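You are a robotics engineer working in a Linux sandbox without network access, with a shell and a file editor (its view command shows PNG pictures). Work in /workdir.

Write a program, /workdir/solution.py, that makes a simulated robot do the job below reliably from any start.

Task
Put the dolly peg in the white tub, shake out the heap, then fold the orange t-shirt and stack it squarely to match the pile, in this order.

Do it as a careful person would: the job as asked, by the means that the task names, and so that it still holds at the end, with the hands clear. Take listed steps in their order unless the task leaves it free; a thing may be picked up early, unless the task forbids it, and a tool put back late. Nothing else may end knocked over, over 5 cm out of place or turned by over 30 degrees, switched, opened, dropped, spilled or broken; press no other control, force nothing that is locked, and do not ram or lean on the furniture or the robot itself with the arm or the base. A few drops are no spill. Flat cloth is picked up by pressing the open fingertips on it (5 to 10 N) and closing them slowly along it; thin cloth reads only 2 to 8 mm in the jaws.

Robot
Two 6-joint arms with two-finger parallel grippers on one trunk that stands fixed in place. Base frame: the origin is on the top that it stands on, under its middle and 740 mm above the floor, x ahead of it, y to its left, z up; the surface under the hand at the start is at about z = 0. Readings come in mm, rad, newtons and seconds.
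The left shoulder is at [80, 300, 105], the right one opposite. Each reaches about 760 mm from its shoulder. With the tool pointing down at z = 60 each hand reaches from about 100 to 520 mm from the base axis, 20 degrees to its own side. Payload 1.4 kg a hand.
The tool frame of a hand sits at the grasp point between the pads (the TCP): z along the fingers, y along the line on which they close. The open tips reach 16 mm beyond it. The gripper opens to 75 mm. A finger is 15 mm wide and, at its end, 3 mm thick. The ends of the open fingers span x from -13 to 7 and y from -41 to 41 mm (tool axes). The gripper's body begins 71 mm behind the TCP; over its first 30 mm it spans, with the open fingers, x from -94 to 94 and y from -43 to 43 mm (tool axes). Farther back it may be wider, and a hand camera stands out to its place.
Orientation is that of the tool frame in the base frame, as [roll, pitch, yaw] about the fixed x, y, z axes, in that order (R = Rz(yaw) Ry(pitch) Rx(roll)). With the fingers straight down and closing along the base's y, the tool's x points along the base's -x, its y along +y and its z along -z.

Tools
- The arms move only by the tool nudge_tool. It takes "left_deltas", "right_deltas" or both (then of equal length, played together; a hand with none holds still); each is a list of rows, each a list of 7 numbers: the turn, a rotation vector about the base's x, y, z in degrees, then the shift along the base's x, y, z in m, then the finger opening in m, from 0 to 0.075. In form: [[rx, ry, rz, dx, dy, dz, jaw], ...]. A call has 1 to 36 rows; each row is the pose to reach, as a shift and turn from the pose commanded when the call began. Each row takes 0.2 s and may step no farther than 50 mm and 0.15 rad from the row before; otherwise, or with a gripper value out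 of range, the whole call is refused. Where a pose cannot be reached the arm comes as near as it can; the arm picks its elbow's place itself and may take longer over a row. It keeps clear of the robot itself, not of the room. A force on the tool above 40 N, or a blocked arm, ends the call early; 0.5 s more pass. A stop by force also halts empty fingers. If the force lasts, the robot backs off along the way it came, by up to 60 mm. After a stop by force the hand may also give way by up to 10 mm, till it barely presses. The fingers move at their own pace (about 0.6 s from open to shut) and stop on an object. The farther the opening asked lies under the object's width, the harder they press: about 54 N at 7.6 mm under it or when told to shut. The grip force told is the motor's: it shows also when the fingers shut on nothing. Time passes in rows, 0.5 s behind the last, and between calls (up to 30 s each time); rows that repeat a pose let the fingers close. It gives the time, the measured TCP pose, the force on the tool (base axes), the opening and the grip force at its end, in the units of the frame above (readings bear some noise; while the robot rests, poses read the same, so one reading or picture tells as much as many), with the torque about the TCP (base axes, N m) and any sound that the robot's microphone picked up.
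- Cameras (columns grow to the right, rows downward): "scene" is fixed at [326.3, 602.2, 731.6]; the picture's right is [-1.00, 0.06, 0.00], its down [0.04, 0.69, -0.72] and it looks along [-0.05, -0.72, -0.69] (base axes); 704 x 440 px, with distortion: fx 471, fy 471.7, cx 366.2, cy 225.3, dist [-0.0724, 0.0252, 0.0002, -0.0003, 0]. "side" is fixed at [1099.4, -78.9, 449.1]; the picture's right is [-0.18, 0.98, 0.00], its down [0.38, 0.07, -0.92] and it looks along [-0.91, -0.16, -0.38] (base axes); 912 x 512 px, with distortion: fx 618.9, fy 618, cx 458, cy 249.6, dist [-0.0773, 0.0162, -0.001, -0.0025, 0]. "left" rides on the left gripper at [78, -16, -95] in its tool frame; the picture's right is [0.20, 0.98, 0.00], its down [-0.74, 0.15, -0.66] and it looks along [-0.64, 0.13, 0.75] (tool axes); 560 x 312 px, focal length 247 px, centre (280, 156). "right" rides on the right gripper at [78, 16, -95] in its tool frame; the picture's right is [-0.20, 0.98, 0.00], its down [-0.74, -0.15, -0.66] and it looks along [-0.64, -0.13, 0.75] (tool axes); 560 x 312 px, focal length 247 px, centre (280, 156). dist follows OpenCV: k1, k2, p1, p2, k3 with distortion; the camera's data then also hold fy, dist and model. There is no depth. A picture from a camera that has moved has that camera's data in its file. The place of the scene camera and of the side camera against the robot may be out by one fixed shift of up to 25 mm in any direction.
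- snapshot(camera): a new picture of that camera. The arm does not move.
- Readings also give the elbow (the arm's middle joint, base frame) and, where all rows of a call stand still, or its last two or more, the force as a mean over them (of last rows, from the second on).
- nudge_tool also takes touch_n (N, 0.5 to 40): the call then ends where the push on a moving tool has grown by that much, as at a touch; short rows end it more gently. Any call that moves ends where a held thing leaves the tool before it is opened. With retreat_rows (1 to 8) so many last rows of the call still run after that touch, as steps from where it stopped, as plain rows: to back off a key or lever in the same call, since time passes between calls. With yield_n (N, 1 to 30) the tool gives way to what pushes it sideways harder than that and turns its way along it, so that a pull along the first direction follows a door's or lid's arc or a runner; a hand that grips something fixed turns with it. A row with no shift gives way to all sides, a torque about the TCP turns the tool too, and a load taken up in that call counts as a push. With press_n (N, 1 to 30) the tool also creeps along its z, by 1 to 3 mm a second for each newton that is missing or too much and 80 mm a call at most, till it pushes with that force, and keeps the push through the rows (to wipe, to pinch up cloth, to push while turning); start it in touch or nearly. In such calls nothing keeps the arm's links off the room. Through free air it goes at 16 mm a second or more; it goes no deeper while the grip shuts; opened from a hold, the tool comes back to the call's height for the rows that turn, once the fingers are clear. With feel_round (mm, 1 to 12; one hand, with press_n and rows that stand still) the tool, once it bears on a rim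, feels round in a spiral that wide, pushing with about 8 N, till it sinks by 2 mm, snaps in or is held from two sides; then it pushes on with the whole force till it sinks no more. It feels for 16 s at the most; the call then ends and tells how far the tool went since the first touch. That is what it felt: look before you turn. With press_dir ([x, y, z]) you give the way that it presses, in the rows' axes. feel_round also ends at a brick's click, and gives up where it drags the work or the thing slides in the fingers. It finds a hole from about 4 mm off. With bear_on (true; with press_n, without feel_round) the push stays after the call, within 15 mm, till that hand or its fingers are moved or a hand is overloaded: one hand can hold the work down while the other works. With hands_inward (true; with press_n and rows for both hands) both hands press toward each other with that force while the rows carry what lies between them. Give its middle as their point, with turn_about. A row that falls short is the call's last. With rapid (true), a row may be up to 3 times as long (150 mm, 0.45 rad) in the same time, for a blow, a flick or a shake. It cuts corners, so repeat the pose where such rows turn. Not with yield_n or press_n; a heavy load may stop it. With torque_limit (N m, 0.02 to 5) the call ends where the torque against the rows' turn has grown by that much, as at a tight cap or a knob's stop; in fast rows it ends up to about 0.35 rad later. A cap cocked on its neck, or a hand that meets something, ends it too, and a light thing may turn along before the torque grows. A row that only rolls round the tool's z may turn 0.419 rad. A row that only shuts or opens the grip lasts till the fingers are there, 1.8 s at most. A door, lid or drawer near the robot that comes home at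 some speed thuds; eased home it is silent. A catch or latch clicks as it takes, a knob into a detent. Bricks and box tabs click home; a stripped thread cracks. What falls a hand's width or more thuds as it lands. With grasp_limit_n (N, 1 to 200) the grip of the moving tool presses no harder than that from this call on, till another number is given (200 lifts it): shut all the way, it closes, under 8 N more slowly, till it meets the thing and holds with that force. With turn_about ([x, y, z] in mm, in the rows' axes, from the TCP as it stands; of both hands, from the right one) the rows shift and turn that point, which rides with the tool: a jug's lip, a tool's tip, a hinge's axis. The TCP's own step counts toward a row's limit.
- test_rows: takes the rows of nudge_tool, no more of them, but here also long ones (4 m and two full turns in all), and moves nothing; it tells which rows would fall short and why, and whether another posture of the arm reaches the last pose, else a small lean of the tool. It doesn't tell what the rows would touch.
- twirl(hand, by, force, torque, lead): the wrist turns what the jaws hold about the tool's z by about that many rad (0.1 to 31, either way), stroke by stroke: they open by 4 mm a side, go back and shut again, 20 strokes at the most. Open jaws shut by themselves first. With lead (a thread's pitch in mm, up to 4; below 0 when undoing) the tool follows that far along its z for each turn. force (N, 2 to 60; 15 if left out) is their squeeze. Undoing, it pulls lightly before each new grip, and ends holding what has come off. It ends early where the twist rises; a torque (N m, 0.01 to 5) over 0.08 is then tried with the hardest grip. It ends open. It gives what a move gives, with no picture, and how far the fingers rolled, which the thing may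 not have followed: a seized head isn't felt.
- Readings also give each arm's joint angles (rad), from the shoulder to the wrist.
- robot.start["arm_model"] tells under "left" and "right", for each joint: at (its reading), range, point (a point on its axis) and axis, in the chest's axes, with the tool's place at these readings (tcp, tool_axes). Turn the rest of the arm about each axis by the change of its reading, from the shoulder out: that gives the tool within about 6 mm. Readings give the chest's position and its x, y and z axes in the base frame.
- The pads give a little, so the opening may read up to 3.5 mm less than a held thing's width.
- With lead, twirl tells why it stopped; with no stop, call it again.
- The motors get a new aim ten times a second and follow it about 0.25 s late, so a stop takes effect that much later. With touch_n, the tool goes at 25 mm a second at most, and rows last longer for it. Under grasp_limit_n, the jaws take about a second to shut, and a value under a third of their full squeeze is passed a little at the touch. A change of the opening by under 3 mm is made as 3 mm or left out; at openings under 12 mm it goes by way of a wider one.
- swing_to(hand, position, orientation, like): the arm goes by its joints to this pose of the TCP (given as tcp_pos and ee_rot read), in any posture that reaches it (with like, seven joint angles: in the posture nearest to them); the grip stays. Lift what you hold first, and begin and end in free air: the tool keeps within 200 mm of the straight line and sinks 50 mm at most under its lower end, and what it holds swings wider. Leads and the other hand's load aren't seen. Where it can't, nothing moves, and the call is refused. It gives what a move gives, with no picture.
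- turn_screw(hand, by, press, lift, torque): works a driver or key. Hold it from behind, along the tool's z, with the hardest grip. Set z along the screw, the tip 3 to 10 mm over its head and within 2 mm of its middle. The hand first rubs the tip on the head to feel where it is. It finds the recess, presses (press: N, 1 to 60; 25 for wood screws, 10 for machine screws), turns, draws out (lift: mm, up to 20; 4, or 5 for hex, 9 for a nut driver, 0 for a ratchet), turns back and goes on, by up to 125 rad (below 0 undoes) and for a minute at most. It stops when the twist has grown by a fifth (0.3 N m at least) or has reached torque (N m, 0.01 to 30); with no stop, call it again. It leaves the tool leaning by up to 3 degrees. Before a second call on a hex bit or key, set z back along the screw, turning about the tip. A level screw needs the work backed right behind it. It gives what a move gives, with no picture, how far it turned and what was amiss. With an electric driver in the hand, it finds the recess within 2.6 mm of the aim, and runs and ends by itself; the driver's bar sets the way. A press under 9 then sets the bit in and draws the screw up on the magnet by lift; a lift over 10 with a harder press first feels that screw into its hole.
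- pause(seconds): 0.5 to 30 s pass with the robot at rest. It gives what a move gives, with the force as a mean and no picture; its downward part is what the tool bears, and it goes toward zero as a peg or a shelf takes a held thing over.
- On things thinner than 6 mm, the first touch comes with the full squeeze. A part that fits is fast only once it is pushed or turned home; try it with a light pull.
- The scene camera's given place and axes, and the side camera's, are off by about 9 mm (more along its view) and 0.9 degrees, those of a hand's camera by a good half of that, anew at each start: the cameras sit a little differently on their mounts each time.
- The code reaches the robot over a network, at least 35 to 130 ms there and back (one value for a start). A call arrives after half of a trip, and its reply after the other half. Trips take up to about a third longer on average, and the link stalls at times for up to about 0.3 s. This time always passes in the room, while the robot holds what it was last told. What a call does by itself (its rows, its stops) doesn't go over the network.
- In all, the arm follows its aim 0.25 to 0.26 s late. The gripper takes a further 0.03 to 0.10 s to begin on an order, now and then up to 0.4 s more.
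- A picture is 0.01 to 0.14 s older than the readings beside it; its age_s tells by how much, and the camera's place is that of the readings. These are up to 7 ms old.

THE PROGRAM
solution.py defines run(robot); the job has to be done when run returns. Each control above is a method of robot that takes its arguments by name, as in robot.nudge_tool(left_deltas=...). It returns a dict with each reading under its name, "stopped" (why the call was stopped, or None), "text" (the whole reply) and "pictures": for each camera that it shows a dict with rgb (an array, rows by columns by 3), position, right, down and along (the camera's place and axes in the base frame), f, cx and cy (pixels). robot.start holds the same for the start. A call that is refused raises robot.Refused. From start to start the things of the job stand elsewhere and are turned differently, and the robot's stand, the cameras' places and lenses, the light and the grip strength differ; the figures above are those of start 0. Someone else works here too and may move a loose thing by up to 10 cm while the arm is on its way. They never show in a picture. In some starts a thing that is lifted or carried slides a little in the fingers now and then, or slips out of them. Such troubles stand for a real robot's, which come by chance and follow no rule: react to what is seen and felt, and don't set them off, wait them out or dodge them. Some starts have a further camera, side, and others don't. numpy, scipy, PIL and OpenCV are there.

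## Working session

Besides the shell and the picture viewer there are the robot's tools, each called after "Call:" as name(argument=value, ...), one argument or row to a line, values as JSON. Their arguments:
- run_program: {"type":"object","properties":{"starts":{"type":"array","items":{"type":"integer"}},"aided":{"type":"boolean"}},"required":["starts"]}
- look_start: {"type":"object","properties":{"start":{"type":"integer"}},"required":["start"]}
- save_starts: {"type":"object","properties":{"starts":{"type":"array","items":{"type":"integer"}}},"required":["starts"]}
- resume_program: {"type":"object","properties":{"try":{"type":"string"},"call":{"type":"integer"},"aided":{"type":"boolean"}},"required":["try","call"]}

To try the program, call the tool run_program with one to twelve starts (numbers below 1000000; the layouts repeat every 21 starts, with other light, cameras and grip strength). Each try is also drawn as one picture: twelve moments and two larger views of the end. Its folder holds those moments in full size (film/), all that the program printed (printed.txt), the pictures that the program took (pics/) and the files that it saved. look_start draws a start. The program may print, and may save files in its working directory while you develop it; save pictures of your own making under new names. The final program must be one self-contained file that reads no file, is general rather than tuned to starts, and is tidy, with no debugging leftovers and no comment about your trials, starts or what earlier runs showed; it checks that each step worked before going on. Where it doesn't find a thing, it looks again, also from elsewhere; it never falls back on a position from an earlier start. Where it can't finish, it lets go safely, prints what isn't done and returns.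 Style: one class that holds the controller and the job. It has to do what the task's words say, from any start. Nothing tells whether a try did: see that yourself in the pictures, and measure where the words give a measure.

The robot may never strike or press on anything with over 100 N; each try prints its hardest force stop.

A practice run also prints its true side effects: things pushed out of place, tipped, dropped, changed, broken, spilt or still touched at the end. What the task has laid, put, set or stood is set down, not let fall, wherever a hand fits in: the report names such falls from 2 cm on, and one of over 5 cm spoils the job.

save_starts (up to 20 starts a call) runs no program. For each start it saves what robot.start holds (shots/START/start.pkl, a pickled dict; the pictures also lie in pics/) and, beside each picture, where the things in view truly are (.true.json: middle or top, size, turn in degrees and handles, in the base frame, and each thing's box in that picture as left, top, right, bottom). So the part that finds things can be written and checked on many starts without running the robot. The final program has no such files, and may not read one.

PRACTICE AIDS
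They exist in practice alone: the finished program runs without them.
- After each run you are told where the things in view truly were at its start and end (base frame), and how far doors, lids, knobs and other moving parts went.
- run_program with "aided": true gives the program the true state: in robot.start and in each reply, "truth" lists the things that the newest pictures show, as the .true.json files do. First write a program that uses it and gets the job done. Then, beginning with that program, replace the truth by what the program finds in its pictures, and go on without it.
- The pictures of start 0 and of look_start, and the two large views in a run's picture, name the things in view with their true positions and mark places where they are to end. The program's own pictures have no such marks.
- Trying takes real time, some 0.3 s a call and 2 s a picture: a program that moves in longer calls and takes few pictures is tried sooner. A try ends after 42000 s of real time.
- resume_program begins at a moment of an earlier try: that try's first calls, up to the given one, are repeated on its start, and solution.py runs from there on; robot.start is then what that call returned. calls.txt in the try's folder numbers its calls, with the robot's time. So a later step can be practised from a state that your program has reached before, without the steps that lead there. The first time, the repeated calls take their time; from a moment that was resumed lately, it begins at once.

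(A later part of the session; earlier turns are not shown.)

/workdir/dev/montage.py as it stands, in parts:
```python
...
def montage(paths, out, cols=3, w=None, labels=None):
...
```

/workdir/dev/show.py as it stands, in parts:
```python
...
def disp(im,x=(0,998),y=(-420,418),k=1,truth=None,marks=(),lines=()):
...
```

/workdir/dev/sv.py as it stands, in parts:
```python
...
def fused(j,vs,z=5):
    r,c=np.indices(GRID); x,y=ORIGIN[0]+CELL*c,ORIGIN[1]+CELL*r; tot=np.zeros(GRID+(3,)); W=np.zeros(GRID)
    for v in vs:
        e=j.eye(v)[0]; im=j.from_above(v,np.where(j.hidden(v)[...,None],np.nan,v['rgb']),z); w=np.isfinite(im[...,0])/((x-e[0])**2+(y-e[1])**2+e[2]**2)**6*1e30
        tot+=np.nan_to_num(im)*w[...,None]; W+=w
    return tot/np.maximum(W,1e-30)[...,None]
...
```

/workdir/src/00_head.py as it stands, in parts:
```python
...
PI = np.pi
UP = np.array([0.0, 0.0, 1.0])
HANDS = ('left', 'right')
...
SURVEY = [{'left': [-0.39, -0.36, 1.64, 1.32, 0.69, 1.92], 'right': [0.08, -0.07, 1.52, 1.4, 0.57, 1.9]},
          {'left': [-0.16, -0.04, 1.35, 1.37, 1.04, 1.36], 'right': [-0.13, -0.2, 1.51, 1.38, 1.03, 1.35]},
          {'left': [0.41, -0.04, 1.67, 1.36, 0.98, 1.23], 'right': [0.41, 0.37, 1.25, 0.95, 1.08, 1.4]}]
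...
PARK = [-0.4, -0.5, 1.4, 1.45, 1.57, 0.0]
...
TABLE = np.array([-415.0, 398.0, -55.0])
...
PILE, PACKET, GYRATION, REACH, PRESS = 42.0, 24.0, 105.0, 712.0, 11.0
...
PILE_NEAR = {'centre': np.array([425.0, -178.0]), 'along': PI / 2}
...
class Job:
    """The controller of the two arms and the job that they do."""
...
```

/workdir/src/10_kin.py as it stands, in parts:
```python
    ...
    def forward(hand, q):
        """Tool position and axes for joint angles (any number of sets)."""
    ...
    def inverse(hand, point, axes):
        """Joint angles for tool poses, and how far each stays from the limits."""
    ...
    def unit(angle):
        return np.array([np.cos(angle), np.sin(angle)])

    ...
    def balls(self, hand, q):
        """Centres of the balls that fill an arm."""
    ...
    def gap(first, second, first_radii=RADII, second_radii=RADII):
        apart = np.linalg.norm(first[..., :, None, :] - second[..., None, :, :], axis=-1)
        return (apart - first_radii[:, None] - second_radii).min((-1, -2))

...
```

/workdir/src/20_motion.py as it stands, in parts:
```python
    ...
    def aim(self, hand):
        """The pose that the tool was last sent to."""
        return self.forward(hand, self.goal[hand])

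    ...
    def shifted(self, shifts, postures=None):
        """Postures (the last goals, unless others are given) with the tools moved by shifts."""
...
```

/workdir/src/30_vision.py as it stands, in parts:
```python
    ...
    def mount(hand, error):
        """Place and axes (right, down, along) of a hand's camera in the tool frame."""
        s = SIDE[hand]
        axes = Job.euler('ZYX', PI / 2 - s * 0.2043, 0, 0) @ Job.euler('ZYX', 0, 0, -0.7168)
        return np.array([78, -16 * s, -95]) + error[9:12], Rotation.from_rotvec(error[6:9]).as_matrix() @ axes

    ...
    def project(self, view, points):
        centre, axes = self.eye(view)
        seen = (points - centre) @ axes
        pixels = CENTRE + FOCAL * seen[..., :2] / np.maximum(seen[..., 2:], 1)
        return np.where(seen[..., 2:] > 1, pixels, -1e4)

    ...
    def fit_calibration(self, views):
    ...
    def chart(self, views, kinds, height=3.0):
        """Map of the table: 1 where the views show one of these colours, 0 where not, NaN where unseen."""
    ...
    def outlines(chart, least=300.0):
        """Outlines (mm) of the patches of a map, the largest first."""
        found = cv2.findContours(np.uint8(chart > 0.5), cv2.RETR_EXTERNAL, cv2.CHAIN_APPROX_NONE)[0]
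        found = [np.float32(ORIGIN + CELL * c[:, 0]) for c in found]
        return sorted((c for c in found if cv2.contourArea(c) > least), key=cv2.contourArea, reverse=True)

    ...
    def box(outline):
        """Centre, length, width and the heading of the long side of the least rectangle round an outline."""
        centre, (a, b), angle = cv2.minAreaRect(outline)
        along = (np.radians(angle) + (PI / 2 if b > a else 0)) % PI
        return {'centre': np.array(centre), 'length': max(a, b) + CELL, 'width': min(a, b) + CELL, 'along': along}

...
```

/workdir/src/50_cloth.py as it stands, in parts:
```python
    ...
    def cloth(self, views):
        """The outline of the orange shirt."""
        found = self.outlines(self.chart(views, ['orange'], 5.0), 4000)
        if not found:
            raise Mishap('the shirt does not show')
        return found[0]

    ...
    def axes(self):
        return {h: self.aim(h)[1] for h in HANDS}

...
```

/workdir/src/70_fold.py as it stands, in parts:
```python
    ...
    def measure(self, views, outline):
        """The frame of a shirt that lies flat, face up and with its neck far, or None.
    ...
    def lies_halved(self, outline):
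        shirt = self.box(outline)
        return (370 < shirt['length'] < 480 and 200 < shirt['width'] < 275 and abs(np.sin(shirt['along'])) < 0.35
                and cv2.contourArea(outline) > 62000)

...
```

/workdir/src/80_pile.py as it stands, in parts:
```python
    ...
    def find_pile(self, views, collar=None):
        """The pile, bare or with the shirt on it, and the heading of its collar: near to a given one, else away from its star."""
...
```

View /workdir/runs/059_start100/film.png

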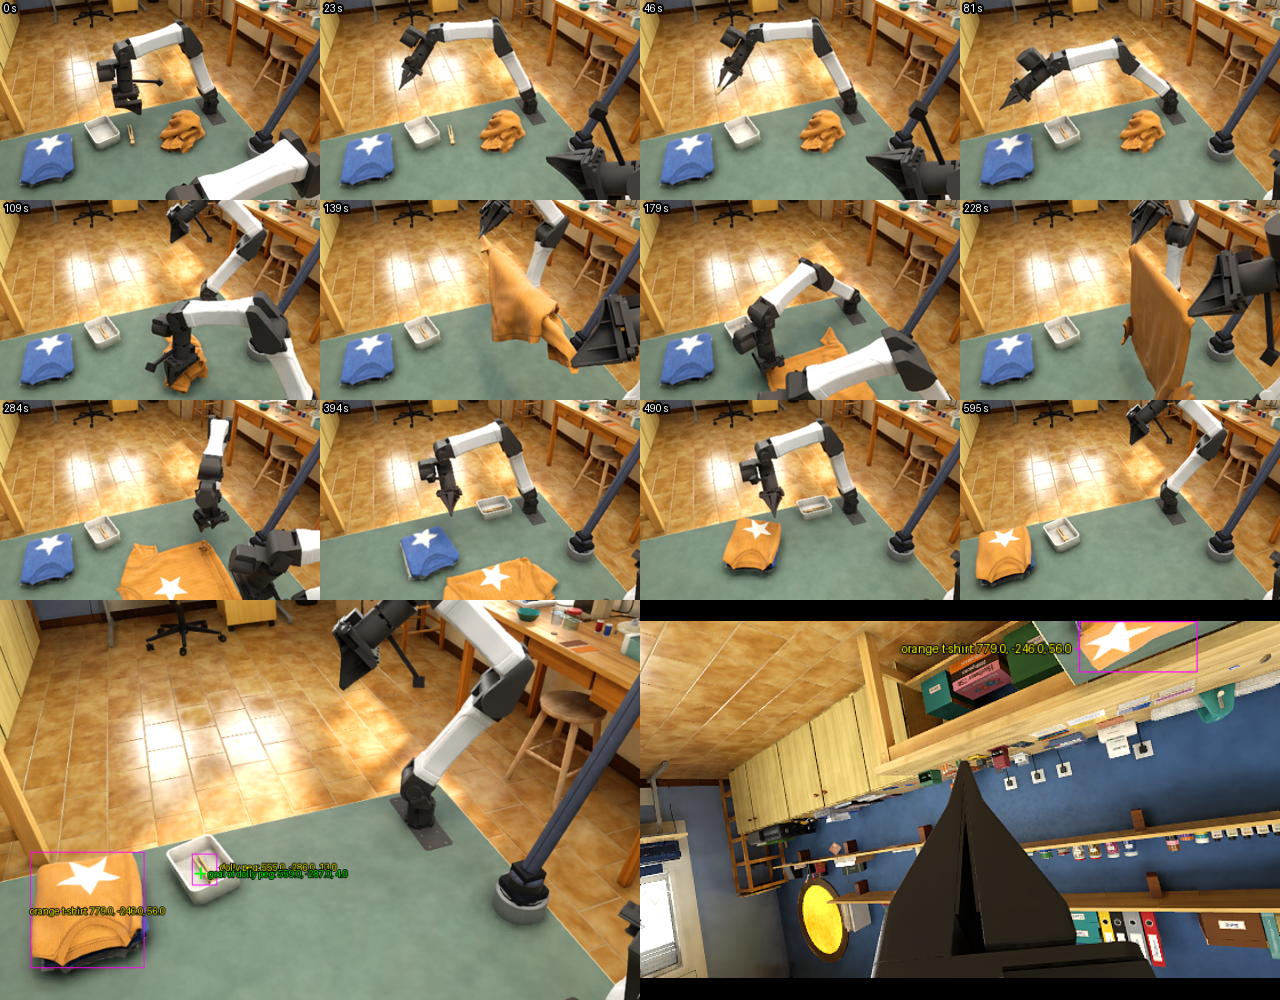

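```bash
cd /workdir; cat runs/059_start100/pics/459_right.json; echo; ls runs/059_start100/pics | grep png | tr '\n' ' '; echo; grep -c snapshot runs/059_start100/calls.txt; grep snapshot runs/059_start100/calls.txt | awk '{print $1}' | tr '\n' ' '; python3 -c "
import cv2;print(cv2.imread('/workdir/runs/059_start100/film/11_595s.png').shape)"; cat dev/sv.py | head -40
```

```text
{"position": [512.8, -295.8, 309.7], "right": [0.74, -0.5533, -0.3824], "down": [-0.5981, -0.8014, 0.0022], "along": [-0.3077, 0.2271, -0.924], "f": 247.0, "cx": 280.0, "cy": 156.0, "age_s": 0.051}
000_left.png 000_right.png 000_scene.png 000_side.png 003_left.png 004_right.png 007_left.png 008_right.png 010_left.png 011_right.png 014_left.png 015_right.png 017_left.png 018_right.png 020_left.png 021_right.png 024_left.png 025_right.png 027_right.png 029_right.png 032_right.png 034_right.png 036_right.png 039_right.png 041_right.png 043_right.png 047_right.png 057_right.png 059_right.png 070_right.png 072_right.png 075_right.png 077_right.png 079_right.png 082_right.png 084_right.png 086_right.png 089_right.png 091_right.png 095_right.png 097_right.png 099_left.png 100_right.png 103_left.png 104_right.png 106_left.png 107_right.png 111_left.png 123_right.png 126_right.png 160_left.png 161_right.png 164_left.png 165_right.png 167_left.png 168_right.png 170_left.png 171_right.png 190_left.png 191_right.png 193_left.png 194_right.png 196_left.png 197_right.png 200_left.png 201_right.png 220_left.png 221_right.png 223_left.png 224_right.png 226_left.png 227_right.png 229_left.png 230_right.png 249_left.png 250_right.png 252_left.png 253_right.png 255_left.png 256_right.png 258_left.png 259_right.png 273_left.png 274_right.png 276_left.png 277_right.png 279_left.png 280_right.png 284_right.png 286_right.png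 297_right.png 300_right.png 302_right.png 311_right.png 313_right.png 321_right.png 324_right.png 332_right.png 334_right.png 336_left.png 337_right.png 339_left.png 340_right.png 343_left.png 344_right.png 346_left.png 347_right.png 363_right.png 365_right.png 368_right.png 370_right.png 387_right.png 390_right.png 407_right.png 409_right.png 424_right.png 426_right.png 442_right.png 444_right.png 446_right.png 457_right.png 459_right.png 
118
3 4 6 7 9 10 12 13 15 16 18 19 21 22 24 26 28 30 32 34 36 38 41 49 51 60 62 64 66 68 70 72 74 76 78 81 83 85 86 88 89 91 92 95 105 107 136 137 139 140 142 143 145 146 162 163 165 166 168 169 171 172 189 190 192 193 195 196 198 199 215 216 218 219 221 222 224 225 237 238 240 241 243 244 247 249 259 262 264 272 274 282 284 292 294 296 297 299 300 302 303 305 306 321 323 326 328 344 346 362 364 379 381 396 398 400 410 412 (400, 640, 3)
"""sv.py run:call ... : fused survey (4 views ending at or before call) with outline"""
import sys; sys.path.insert(0,'/workdir/dev')
from show import *
def views(run,call=999,n=6):
    fs=[f for f in sorted(glob.glob(f'/workdir/runs/{run}/p*.pkl')) if int(f.split('/')[-1][1:4])<=call and f.endswith(('left.pkl','right.pkl'))]
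    return [asview(f) for f in fs[-n:]]
def fused(j,vs,z=5):
    r,c=np.indices(GRID); x,y=ORIGIN[0]+CELL*c,ORIGIN[1]+CELL*r; tot=np.zeros(GRID+(3,)); W=np.zeros(GRID)
    for v in vs:
        e=j.eye(v)[0]; im=j.from_above(v,np.where(j.hidden(v)[...,None],np.nan,v['rgb']),z); w=np.isfinite(im[...,0])/((x-e[0])**2+(y-e[1])**2+e[2]**2)**6*1e30
        tot+=np.nan_to_num(im)*w[...,None]; W+=w
    return tot/np.maximum(W,1e-30)[...,None]
if __name__=='__main__':
    ims=[]; k=float(os.environ.get('S',1)); X=eval(os.environ.get('X','(60,720)')); Y=eval(os.environ.get('Y','(-340,400)'))
    for a in sys.argv[1:]:
        run,call,n=(a.split(':')+['',''])[:3]; j=offline(run); vs=views(run,int(call or 999),int(n or 6))
        try: o=j.cloth(vs); hem=j.find_hem(o) or []
        except RuntimeError: o=np.zeros((1,2)); hem=[]
        ims.append(disp(fused(j,vs),X,Y,k,vs[-1]['truth'],hem,[o] if os.environ.get('O') else []))
    montage(ims,'/workdir/view/a.png',min(len(ims),max(1,1650//ims[0].shape[1])),None,sys.argv[1:])
```

```bash
cd /workdir; cat > dev/ends.py <<'EOF'
"""ends.py RUN [starts]: crops of the last film frame round the orange shirt"""
import sys; sys.path.insert(0,'/workdir/dev')
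from sv import *
run=sys.argv[1]; only=sys.argv[2:]; ims=[];labs=[]; H=int(os.environ.get('H',320))
for d in sorted(glob.glob(f'/workdir/runs/{run}_*'),key=lambda d:int(d.split('start')[-1].split('_')[0])):
    k=d.split('start')[-1]
    if only and k not in only: continue
    im=cv2.imread(sorted(glob.glob(d+'/film/*.png'))[-1]); h,w=im.shape[:2]
    f=im.astype(np.float32); hsv=cv2.cvtColor(im,cv2.COLOR_BGR2HSV)
    x0,y0,s=0,int(h*0.50),int(h*0.5)
    c=im[y0:y0+s,x0:x0+int(s*1.25)]
    ims.append(cv2.resize(c,(int(H*1.25),H),interpolation=cv2.INTER_CUBIC)); labs.append(k)
montage(ims,'/workdir/view/a.png',min(len(ims),int(os.environ.get('C',4))),None,labs)
EOF
python3 dev/ends.py 059
```

```text
(no output)
```

View /workdir/view/a.png

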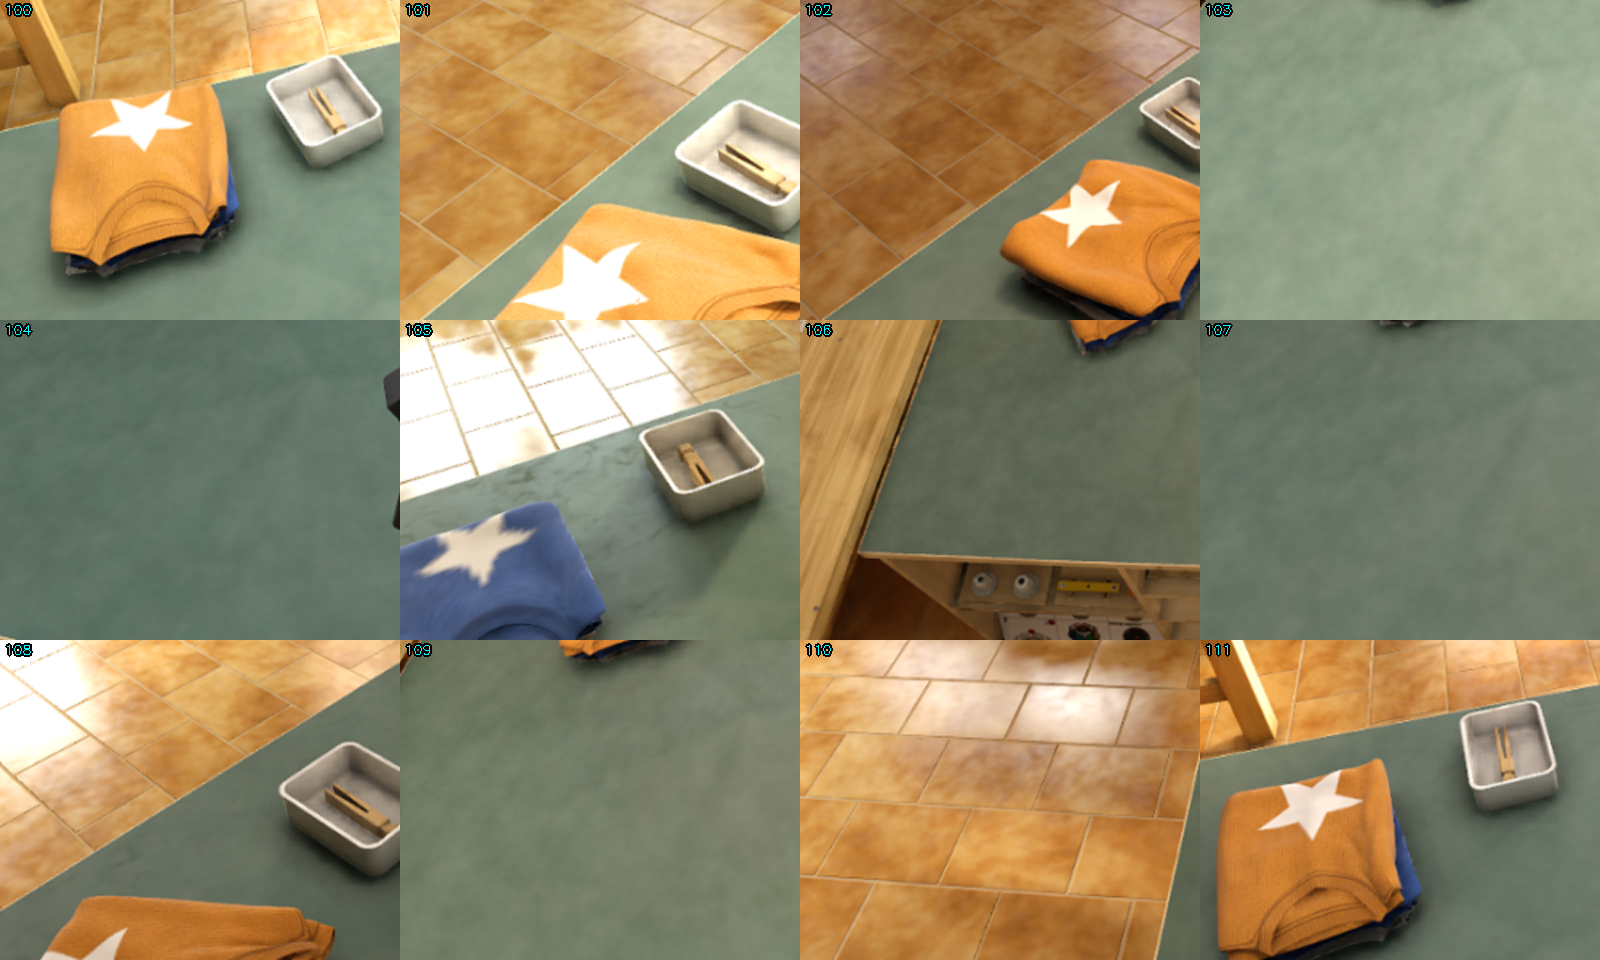

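```bash
cd /workdir; cat > dev/rp.py <<'EOF'
"""replay of the vision of a plain run from its pics/ folder"""
import sys,json; sys.path.insert(0,'/workdir/dev')
from sv import *
def shots(run):
    """list of (call, view) for the hand cameras"""
    d=f'/workdir/runs/{run}'; fs=[f for f in sorted(glob.glob(d+'/pics/*.png'),key=lambda f:int(f.split('/')[-1].split('_')[0])) if not f.split('/')[-1].startswith('000') and f.endswith(('left.png','right.png'))]
    calls=[int(l.split()[0]) for l in open(d+'/calls.txt') if 'snapshot' in l]; assert len(calls)==len(fs),(len(calls),len(fs))
    return list(zip(calls,fs))
def load(j,f,shut=True):
    h=f.split('_')[-1][:-4]; c=json.load(open(f[:-4]+'.json')); A=np.array([c['right'],c['down'],c['along']]).T
    sh,turn=Job.mount(h,np.zeros(12)); axes=Rotation.from_matrix(A@turn.T).as_matrix(); q=Job.inverse(h,np.array(c['position'])-axes@sh,axes)[0]
    j.last[h]=q
    rgb=cv2.GaussianBlur(cv2.imread(f)[...,::-1].astype(np.float32),(0,0),0.7)*np.float32(j.balance[h])
    return {'hand':h,'rgb':rgb,'reading':q,'shut':shut,'file':f,'arms':[j.balls(k,j.last[k]+j.error[k][:6]) if k==h else j.balls(k,np.array(PARK)) for k in HANDS]}
def job(run):
    f=f'/workdir/runs/{run}/cal.pkl'; j=Job.__new__(Job)
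    if os.path.exists(f): j.__dict__.update(P(f)); return j
    j.error={h:np.zeros(12) for h in HANDS}; j.table=np.append(TABLE,0.); j.fingers={}; j.balance={h:np.ones(3) for h in HANDS}; j.blocks={}; j.homes={}; j.last={}
    j.command={h:np.zeros(6) for h in HANDS}; j.lead={h:np.zeros(6) for h in HANDS}; j.goal={}; j.bulge=0; j.depth=0; j.drawn=None
    j.fit_calibration([load(j,f) for c,f in shots(run)[:14]]); pickle.dump(j.__dict__,open(f,'wb')); return j
def groups(run):
    """runs of consecutive pictures: 'S' surveys (6), 'D' look-downs (right only), others"""
    return ' '.join(f"{c}{f.split('_')[-1][0]}" for c,f in shots(run))
def top(j,v,c,a,z,S=1.2,W=300):
    A=np.array([Job.unit(a),Job.unit(a+PI/2)]); n=int(W*S); g=(np.arange(n)-n/2)/S; U,Wd=np.meshgrid(g,-g)
    pts=np.dstack([c[0]+U*A[0,0]+Wd*A[1,0],c[1]+U*A[0,1]+Wd*A[1,1],np.full(U.shape,float(z))]); px=np.float32(j.project(v,pts)-0.5)
    return cv2.remap(cv2.imread(v['file']),px[...,0],px[...,1],cv2.INTER_CUBIC)
def runs(run,only):
    return [d.split('/')[-1] for d in sorted(glob.glob(f'/workdir/runs/{run}_*'),key=lambda d:int(d.split('start')[-1].split('_')[0])) if not only or d.split('start')[-1] in only]
def piles(r):
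    """all sightings of the pile: (call, pile, views)"""
    j=job(r); S=shots(r); out=[]; collar=None
    for i in range(14,len(S)-1):
        (c0,f0),(c1,f1)=S[i],S[i+1]
        if not(f0.endswith('right.png') and f1.endswith('right.png') and c1-c0==2) or (out and out[-1][0]==c0): continue
        vs=[load(j,f0),load(j,f1)]; p=j.find_pile(vs,collar)
        if p: collar=p['along']; out.append((c1,p,vs))
    return j,out
if __name__=='__main__':
    for r in runs(sys.argv[1],sys.argv[2:]):
        j,out=piles(r); print(r,' '.join(f"[{c}]{I(p['centre'])}{np.degrees(p['along'])-90:.0f}{'*' if p['height']>PILE else ''}" for c,p,v in out))
EOF
time python3 dev/rp.py 059
```

```text
059_start100 [76](780,-215)0 [83](781,-216)0 [107](759,-220)0 [249](365,6)-2* [264](779,-217)0 [274](671,-182)25 [284](556,-180)11 [294](443,-177)9 [323](450,-179)6* [328](450,-179)6* [346](530,-186)-27* [364](617,-226)-21* [381](699,-236)9* [398](788,-227)4*
059_start101 [28](741,-227)20 [32](740,-225)21 [58](234,-172)22* [64](740,-224)21 [68](741,-228)20 [72](741,-217)22 [79](739,-218)21 [101](730,-221)27 [521](334,-23)39* [536](739,-220)20 [546](625,-200)12 [556](515,-184)12 [566](424,-177)10 [595](421,-173)13* [600](422,-174)13* [618](487,-175)-19* [622](488,-174)-20* [640](558,-210)-25* [658](639,-230)6* [662](639,-227)7* [680](732,-209)20*
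059_start102 [76](773,-182)15 [83](770,-180)15 [105](753,-184)18 [249](350,3)0* [264](769,-182)14 [274](653,-173)11 [284](540,-174)10 [294](432,-173)11 [323](433,-178)11* [328](433,-179)11* [346](496,-188)-16* [350](497,-186)-17* [369](582,-201)0* [387](673,-193)6* [405](770,-185)13*
059_start103 [76](762,-232)-6 [83](760,-230)-6 [105](751,-235)-7 [196](345,-32)-51* [211](759,-233)-7 [221](648,-224)-3 [231](542,-206)-2 [241](438,-178)-2 [270](440,-173)0* [275](441,-174)0* [293](512,-191)-23* [311](591,-217)-8* [328](672,-218)2* [346](762,-222)-3*
059_start104 [26](793,-207)37 [30](793,-208)37 [34](788,-196)37 [47](792,-206)37 [64](794,-209)37 [68](811,-205)37 [75](794,-201)36 [97](784,-198)33 [201](794,-205)36 [211](673,-189)25 [221](545,-187)21 [231](436,-179)11 [260](436,-197)9* [265](436,-197)9* [284](507,-202)-29* [288](506,-200)-29* [307](594,-246)-31* [325](701,-291)-6* [343](785,-283)18* [347](797,-285)-0* [351](779,-278)18* [362](792,-293)0*
059_start105 [73](815,-176)-1 [77](814,-177)-5 [84](813,-174)-2 [106](775,-184)-4 [194](365,6)0* [209](813,-176)-3 [219](694,-149)28 [229](576,-158)10 [239](462,-167)10 [249](428,-180)8 [278](431,-184)2* [283](430,-184)1* [300](427,-185)7 [317](429,-180)9 [334](426,-180)7 [339](426,-180)7 [358](530,-180)-10 [376](618,-185)6 [394](711,-171)9 [410](761,-166)-6 [426](812,-169)-1 [601](810,-169)-1 [614](370,13)-1*
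059_start106 [72](759,-195)29 [79](759,-194)29 [101](741,-200)30 [262](350,2)1* [277](757,-196)28 [287](636,-181)18 [297](516,-182)17 [307](423,-178)7 [336](422,-184)6* [341](422,-184)5* [359](485,-199)-27* [363](487,-198)-27* [382](570,-224)-7* [400](668,-225)0* [418](762,-198)33*
059_start107 [26](773,-243)22 [30](772,-245)21 [34](770,-240)22 [47](773,-246)22 [58](774,-246)22 [62](772,-245)23 [66](773,-243)22 [70](769,-239)21 [75](769,-239)21 [97](770,-237)22 [185](773,-245)23 [200](768,-242)20 [210](658,-215)11 [220](548,-200)10 [230](442,-184)8 [244](442,-184)8 [249](442,-184)8 [267](533,-193)-27 [285](611,-242)-33 [302](686,-272)-4 [320](774,-260)24 [469](775,-260)24 [479](665,-225)16 [489](555,-205)14 [499](449,-180)7 [528](456,-189)4* [533](456,-189)4* [551](529,-211)-33* [555](532,-208)-33* [572](602,-239)-24* [589](681,-253)-5* [607](768,-243)20*
059_start108 [36](827,-152)33 [72](826,-157)33 [76](830,-158)33 [83](827,-154)32 [105](824,-149)30 [197](352,-24)45* [212](827,-156)31 [222](718,-163)39 [232](597,-163)14 [242](486,-175)13 [252](423,-182)9 [281](425,-225)9* [286](425,-224)9* [320](423,-181)9 [325](423,-182)8 [343](508,-183)-14 [361](593,-205)-11 [378](671,-208)8 [395](751,-189)20 [412](825,-154)34 [658](827,-152)34 [668](716,-160)38 [678](597,-163)10 [688](484,-167)9 [698](427,-177)2 [727](427,-185)3* [732](428,-186)4* [751](521,-200)-22* [768](589,-219)-4* [785](663,-212)13* [802](740,-195)13* [820](823,-163)30*
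059_start109 [76](785,-196)22 [83](783,-193)22 [105](765,-196)24 [247](338,-20)37* [262](782,-195)22 [272](668,-182)11 [282](556,-180)10 [292](443,-173)9 [321](445,-172)8* [326](446,-173)8* [344](526,-177)-17* [362](611,-206)-22* [380](700,-215)6* [384](702,-215)5* [401](792,-191)22* [409](806,-191)22* [417](793,-197)21* [421](787,-190)20*
059_start110 [72](807,-197)-3 [76](808,-197)-2 [83](806,-196)-1 [105](775,-203)-2 [196](370,11)0* [211](806,-199)-2 [221](698,-198)-2 [231](585,-197)-4 [241](478,-182)-3 [251](428,-178)-4 [280](430,-189)-7* [285](429,-191)-8* [304](521,-203)-18* [322](611,-219)-5* [340](704,-208)8* [356](749,-203)-4* [372](803,-206)-3*
059_start111 [73](784,-143)8 [77](780,-142)7 [84](781,-140)9 [106](770,-148)7 [197](374,14)0* [212](778,-142)7 [222](651,-122)37 [232](519,-147)27 [242](428,-174)5 [271](434,-175)3* [276](434,-175)4* [294](535,-187)-13* [311](612,-183)13* [328](694,-163)15* [346](784,-145)10*
real	0m54.890s
user	0m49.450s
sys	0m3.755s
```

```bash
cd /workdir; cat > dev/pk2.py <<'EOF'
"""pk2.py RUN [starts]: each packet from above, with the bare pile as last seen (cyan), and its extents"""
import sys; sys.path.insert(0,'/workdir/dev')
from rp import *
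S=float(os.environ.get('S',1.3)); ims=[];labs=[]
for r in runs(sys.argv[1],sys.argv[2:]):
    j,out=piles(r); bare=None
    for c,p,vs in out:
        if p['height']==PILE: bare=p; continue
        if bare is None or np.linalg.norm(bare['centre']-PILE_NEAR['centre'])>40 or np.linalg.norm(p['centre']-bare['centre'])>70: continue
        im=top(j,vs[0],bare['centre'],bare['along']-PI/2,62,S); n=im.shape[0]; f=lambda p:(int(n/2+p[0]*S),int(n/2-p[1]*S)); cv2.rectangle(im,f((-94.5,114.5)),f((94.5,-114.5)),(255,255,0),1)
        o=j.outlines(j.chart(vs,['orange'],PILE+PACKET+4),1500)[0]; o=(o-bare['centre'])@np.array([Job.unit(bare['along']-PI/2),Job.unit(bare['along'])]).T
        print(r,c,'min',I(o.min(0)),'max',I(o.max(0)),'size',I(np.ptp(o,axis=0)),'pile',I([bare['width'],bare['length']]))
        ims.append(im); labs.append(r.split('start')[1]+f':{c}'); bare=None
montage(ims,'/workdir/view/a.png',min(len(ims),int(os.environ.get('C',4))),None,labs)
EOF
python3 dev/pk2.py 059
```

```text
059_start100 323 min (-89,-115) max (100,112) size (189,227) pile (185,223)
059_start101 595 min (-93,-108) max (91,116) size (184,223) pile (185,222)
059_start102 323 min (-101,-111) max (99,100) size (200,211) pile (188,219)
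059_start103 270 min (-89,-105) max (90,111) size (179,215) pile (185,218)
059_start104 260 min (-96,-131) max (89,99) size (184,230) pile (186,224)
059_start105 278 min (-86,-107) max (104,108) size (190,215) pile (185,219)
059_start106 336 min (-95,-115) max (90,104) size (185,219) pile (184,221)
059_start107 528 min (-87,-122) max (102,104) size (189,226) pile (187,224)
059_start108 281 min (-91,-180) max (80,99) size (172,279) pile (188,220)
059_start108 727 min (-95,-118) max (92,100) size (187,218) pile (188,221)
059_start109 321 min (-92,-110) max (98,112) size (190,222) pile (186,222)
059_start110 280 min (-93,-119) max (98,99) size (191,218) pile (184,221)
059_start111 271 min (-87,-115) max (98,111) size (185,225) pile (186,224)
```

View /workdir/view/a.png

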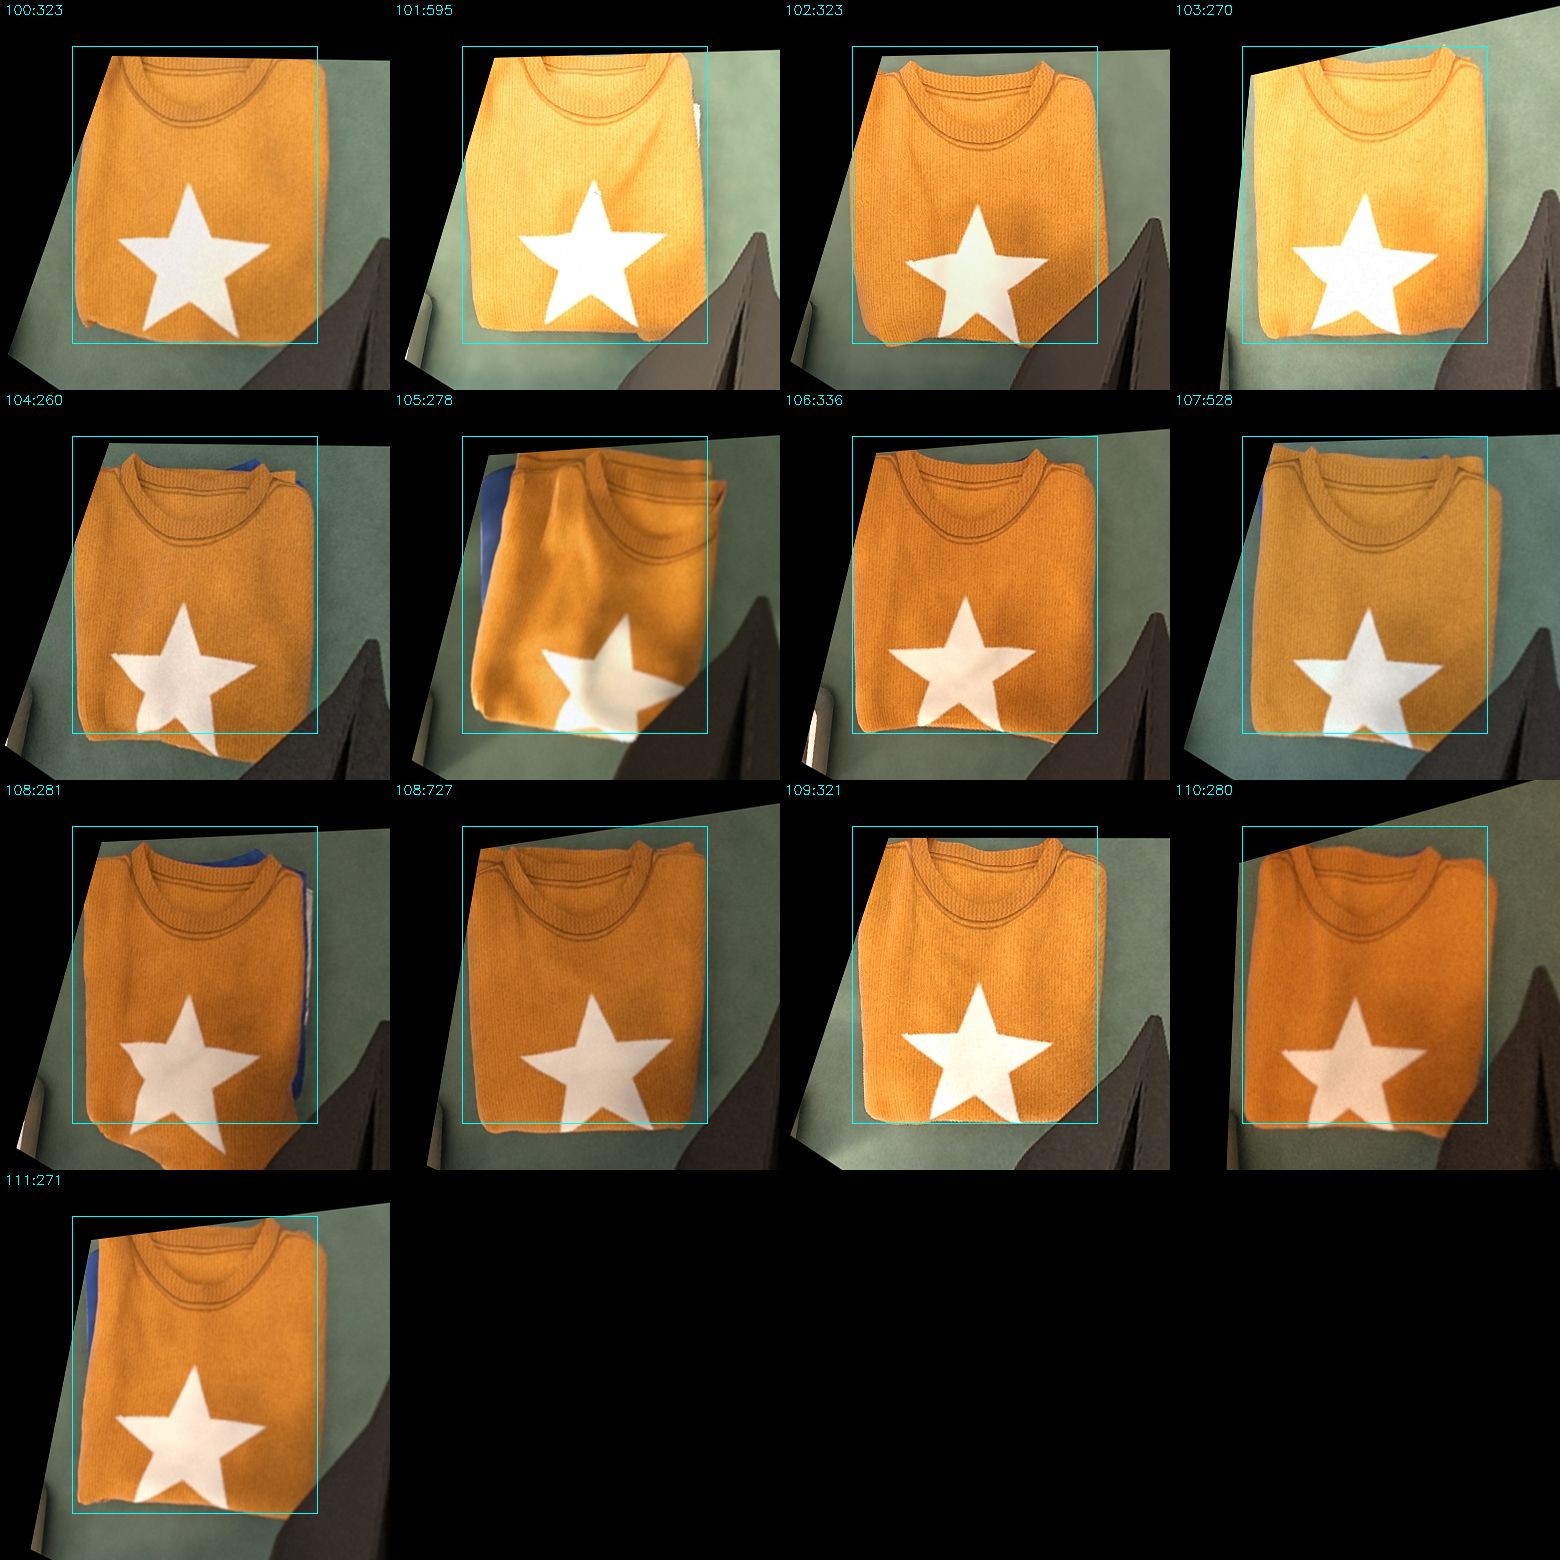

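View /workdir/runs/059_start105/film.png

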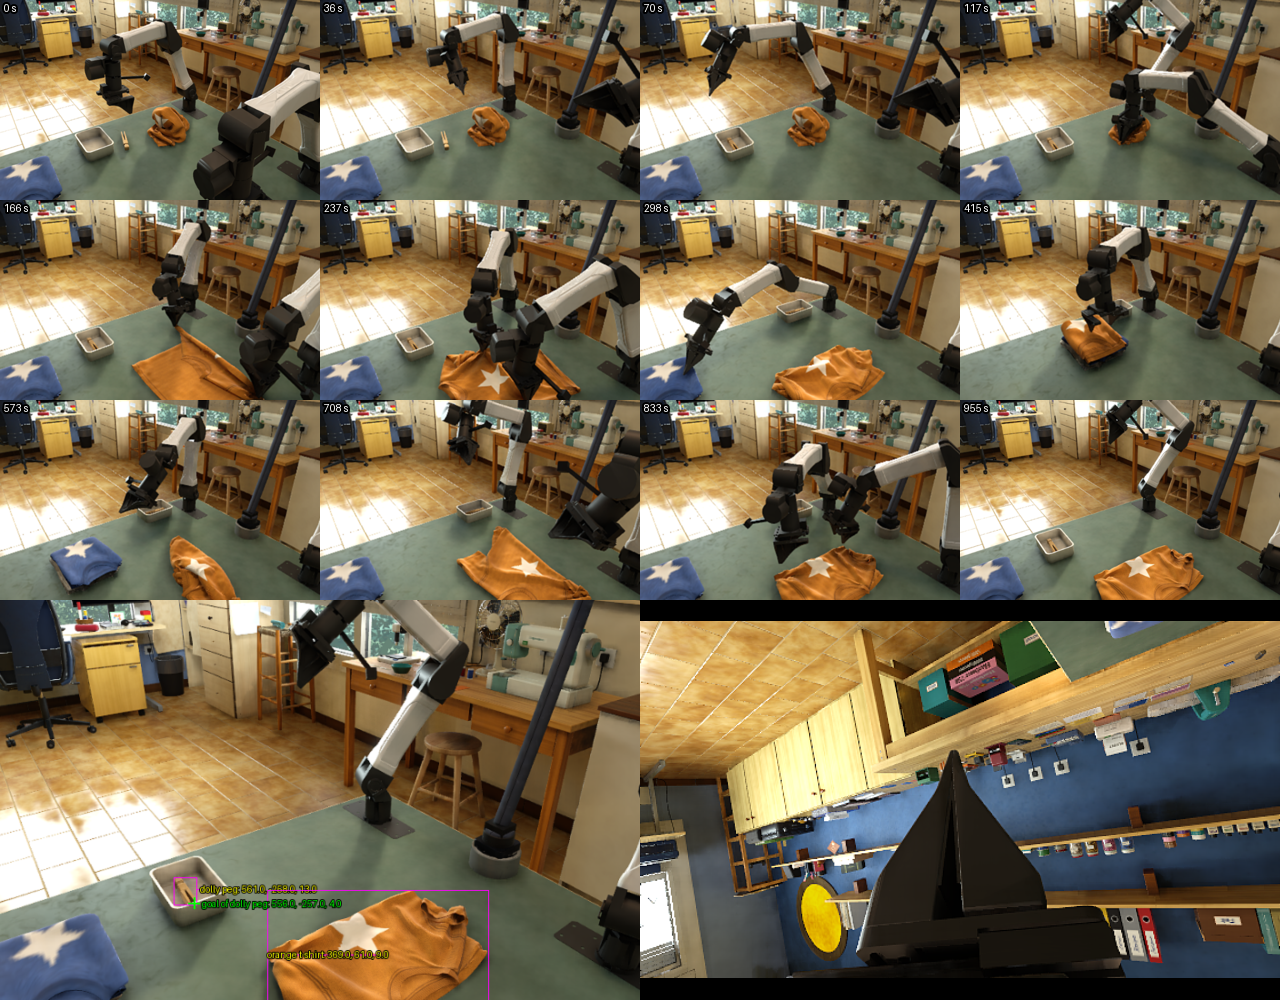

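```bash
cd /workdir; awk '$1>=555' runs/059_start105/calls.txt | awk '{printf "%s:%s%s ",$1,$2,substr($4,1,2)}'; echo; grep -v -E 'nudge_tool|snapshot' runs/059_start1*/calls.txt | head -30; cat runs/059_start105/printed.txt; python3 - <<'EOF'
import sys; sys.path.insert(0,'/workdir/dev')
from rp import *
r='059_start105'; j=job(r)
print(j.error)
for c,f in shots(r)[-22:]:
    v=load(j,f); print(c,f.split('/')[-1],v['reading'],I(j.forward(v['hand'],v['reading'])[0]))
EOF
```

```text
555:853.5nu 556:854.5nu 557:861.5nu 558:862.8nu 559:863.7nu 560:869.5nu 561:871.0nu 562:872.3nu 563:873.5nu 564:874.4nu 565:875.3sw 566:876.1sw 567:880.5nu 568:880.6sn 569:880.7sn 570:882.7nu 571:882.9sn 572:883.0sn 573:884.8nu 574:884.9sn 575:885.0sn 576:890.9nu 577:891.0sn 578:891.2sn 579:892.7nu 580:894.7nu 581:895.7nu 582:902.7nu 583:903.7nu 584:904.7nu 585:906.1nu 586:907.7nu 587:908.9nu 588:912.1nu 589:913.0sw 590:914.6nu 591:915.5sw 592:917.5nu 593:918.3sw 594:919.8nu 595:922.0nu 596:922.8sw 597:924.6nu 598:927.4nu 599:927.5sn 600:929.4nu 601:929.4sn 602:931.8nu 603:931.9sn 604:933.8nu 605:935.3nu 606:939.1nu 607:943.7nu 608:945.2nu 609:946.4nu 610:948.0nu 611:950.5nu 612:950.5sn 613:952.4nu 614:952.5sn 615:954.8nu 
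runs/059_start100/calls.txt:134 164.1 s swing_to
runs/059_start101/calls.txt:207 291.8 s swing_to
runs/059_start101/calls.txt:208 292.5 s swing_to
runs/059_start101/calls.txt:271 392.0 s swing_to
runs/059_start101/calls.txt:272 392.8 s swing_to
runs/059_start102/calls.txt:212 292.6 s swing_to
runs/059_start102/calls.txt:213 293.3 s swing_to
runs/059_start105/calls.txt:540 835.0 s swing_to
runs/059_start105/calls.txt:541 835.8 s swing_to
runs/059_start105/calls.txt:565 875.3 s swing_to
runs/059_start105/calls.txt:566 876.1 s swing_to
runs/059_start105/calls.txt:589 913.0 s swing_to
runs/059_start105/calls.txt:591 915.5 s swing_to
runs/059_start105/calls.txt:593 918.3 s swing_to
runs/059_start105/calls.txt:596 922.8 s swing_to
Stopped: an arm is stuck
Not done: shake out, fold and stack the shirt
{'left': array([-0.01, -0.02, -0.01,  0.08, -0.04, -0.05, -0.  ,  0.02,  0.  , -0.58,  3.96, -2.82]), 'right': array([ 0.02,  0.  , -0.  , -0.02,  0.02,  0.03, -0.  , -0.01,  0.  , -3.66,  0.18, -2.58])}
528 580_right.png [ 0.66  0.33  1.65  1.01  1.36 -0.86] (348,-76,68)
543 596_left.png [ 0.42 -0.01  1.68  1.29  1.04  1.28] (276,71,211)
544 597_right.png [0.39 0.38 1.26 0.95 1.05 1.37] (443,-12,220)
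546 599_left.png [-0.15 -0.02  1.37  1.31  1.09  1.41] (402,235,299)
547 600_right.png [-0.15 -0.21  1.51  1.4   1.    1.33] (332,-214,309)
549 602_left.png [-0.38 -0.35  1.66  1.22  0.74  1.96] (351,255,357)
550 603_right.png [ 0.06 -0.06  1.52  1.44  0.55  1.87] (334,-120,337)
552 605_left.png [0.56 1.03 0.58 0.93 1.74 0.39] (571,-5,69)
553 606_right.png [ 1.44  0.32  1.73  1.05  1.7  -1.76] (171,56,65)
568 622_left.png [ 0.42 -0.03  1.68  1.29  1.03  1.28] (274,72,217)
569 623_right.png [0.38 0.38 1.23 0.93 1.03 1.37] (448,-12,233)
571 625_left.png [-0.17 -0.02  1.36  1.32  1.08  1.4 ] (401,240,303)
572 626_right.png [-0.15 -0.2   1.51  1.4   1.01  1.33] (335,-215,307)
574 628_left.png [-0.39 -0.35  1.65  1.23  0.74  1.96] (351,256,357)
575 629_right.png [ 0.05 -0.05  1.52  1.43  0.55  1.87] (337,-121,336)
577 631_left.png [0.49 1.01 0.61 1.13 1.8  0.64] (553,53,58)
578 632_right.png [ 1.36  0.29  1.72  1.12  1.53 -1.81] (170,40,66)
599 657_right.png [0.01 0.95 0.64 0.42 1.4  1.88] (754,-220,231)
601 659_right.png [-0.06  0.95  0.6   1.16  0.72  1.89] (623,-179,191)
603 661_right.png [-0.74 -0.03  1.64  1.41  1.12  1.31] (335,-401,214)
612 670_right.png [-0.21  0.56  1.06  0.91  1.13  1.66] (601,-304,210)
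614 672_right.png [-0.21  0.41  1.35  1.4   0.76  1.89] (471,-237,202)
```

```bash
cd /workdir; cat > dev/seq2.py <<'EOF'
"""seq2.py RUN_startN ...: the fused surveys of plain runs, with the grasp looks that follow"""
import sys; sys.path.insert(0,'/workdir/dev')
from rp import *
k=float(os.environ.get('S',0.42)); ims=[];labs=[]
def surveys(r):
    j=job(r); S=shots(r); out=[]; i=14
    while i<len(S)-5:
        if ''.join(f.split('_')[-1][0] for c,f in S[i:i+6])=='lrlrlr' and S[i+5][0]-S[i][0]<=8:
            vs=[load(j,f) for c,f in S[i:i+6]]
            for a,b in zip(vs[::2],vs[1::2]): a['arms']=b['arms']=[j.balls('left',a['reading']+j.error['left'][:6]),j.balls('right',b['reading']+j.error['right'][:6])]
            out.append((S[i+5][0],vs,[load(j,f,False) for c,f in S[i+6:i+8] if c-S[i+5][0]<8])); i+=6
        else: i+=1
    return j,out
if __name__=='__main__':
  for a in sys.argv[1:]:
    r,lo,hi=(a.split(':')+['',''])[:3]; j,out=surveys(r)
    for c,vs,nxt in out:
        if not int(lo or 0)<=c<=int(hi or 9999): continue
        pts=[j.forward(v['hand'],v['reading']+j.error[v['hand']][:6])[0][:2] for v in nxt]
        o=j.cloth(vs); b=j.box(o); m=j.measure(vs,o)
        print(r,c,'area',round(cv2.contourArea(o)/1000),I([b['length'],b['width'],np.degrees(b['along'])]),'flat' if m else '','halved' if j.lies_halved(o) else '',*map(I,pts))
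        ims.append(disp(fused(j,vs),(60,720),(-340,400),k,None,pts,[])); labs.append(f"{r.split('start')[1]}:{c}")
  montage(ims,'/workdir/view/a.png',min(len(ims),max(1,1650//ims[0].shape[1])),None,labs)
EOF
python3 dev/seq2.py 059_start105 059_start107; python3 - <<'EOF'
import sys; sys.path.insert(0,'/workdir/dev')
from rp import *
j=job('059_start105')
for ql,qr in (([0.56,1.03,0.58,0.93,1.74,0.39],[1.44,0.32,1.73,1.05,1.7,-1.76]),([0.49,1.01,0.61,1.13,1.8,0.64],[1.36,0.29,1.72,1.12,1.53,-1.81])):
    j.goal={'left':np.array(ql)+j.error['left'][:6],'right':np.array(qr)+j.error['right'][:6]}
    q=j.shifted({h:(170-j.aim(h)[0][2])*UP for h in HANDS})
    print(j.gap(*[j.balls(h,np.linspace(q[h],SURVEY[2][h],12)) for h in HANDS]).round())
    print(j.gap(*[j.balls(h,np.linspace(SURVEY[0][h],q[h],12)) for h in HANDS]).round())
EOF
```

```text
059_start105 93 area 28 (250,167,40)   (333,-137)
059_start105 141 area 98 (433,313,86)   (480,189) (477,-90)
059_start105 167 area 131 (467,389,6) flat  (391,165) (378,-82)
059_start105 189 area 67 (409,237,9)  halved (606,-301) (477,-236)
059_start105 258 area 67 (410,236,9)  halved (250,130) (295,-31)
059_start105 435 area 49 (396,176,63)   (377,226) (319,-149)
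059_start105 469 area 88 (469,283,88)   (247,248) (461,-26)
059_start105 500 area 104 (438,338,91)   (505,141) (496,-117)
059_start105 525 area 127 (428,410,5) flat  (360,186) (349,-72)
059_start105 550 area 67 (412,238,9)  halved (558,6) (170,61)
059_start105 575 area 65 (403,238,1)  halved (537,63) (169,44)
059_start107 84 area 30 (249,170,41)   (328,-139)
059_start107 132 area 107 (489,322,87)   (504,161) (482,-115)
059_start107 158 area 127 (420,408,90) flat  (364,159) (346,-127)
059_start107 180 area 75 (481,231,2)   (584,-309) (454,-246)
059_start107 239 area 75 (475,231,2)  halved (505,-203) (363,-175)
059_start107 329 area 75 (481,231,2)   (588,51) (146,35)
059_start107 360 area 106 (444,331,95)   (471,135) (489,-153)
059_start107 386 area 131 (422,412,178)   (195,181) (209,-112)
059_start107 413 area 94 (392,300,179)   (495,-75) (209,-55)
059_start107 439 area 127 (438,404,90) flat  (339,198) (344,-79)
059_start107 461 area 71 (418,232,0)  halved (336,-410) (740,-289)
059_start107 508 area 71 (415,232,1)  halved (275,147) (292,-38)
[ 70.  37.  14.  14.   9. -18.  -7.  11.  15.  42.  54. 101.]
[341. 296. 265. 264. 195. 123.  67.  54.  95.  65.  51.  70.]
[ 70.  42.  36.  34.   1. -21.   3.  28.  25.  44.  53. 101.]
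[341. 302. 276. 274. 212. 144.  87.  58.  76.  92.  64.  70.]
```

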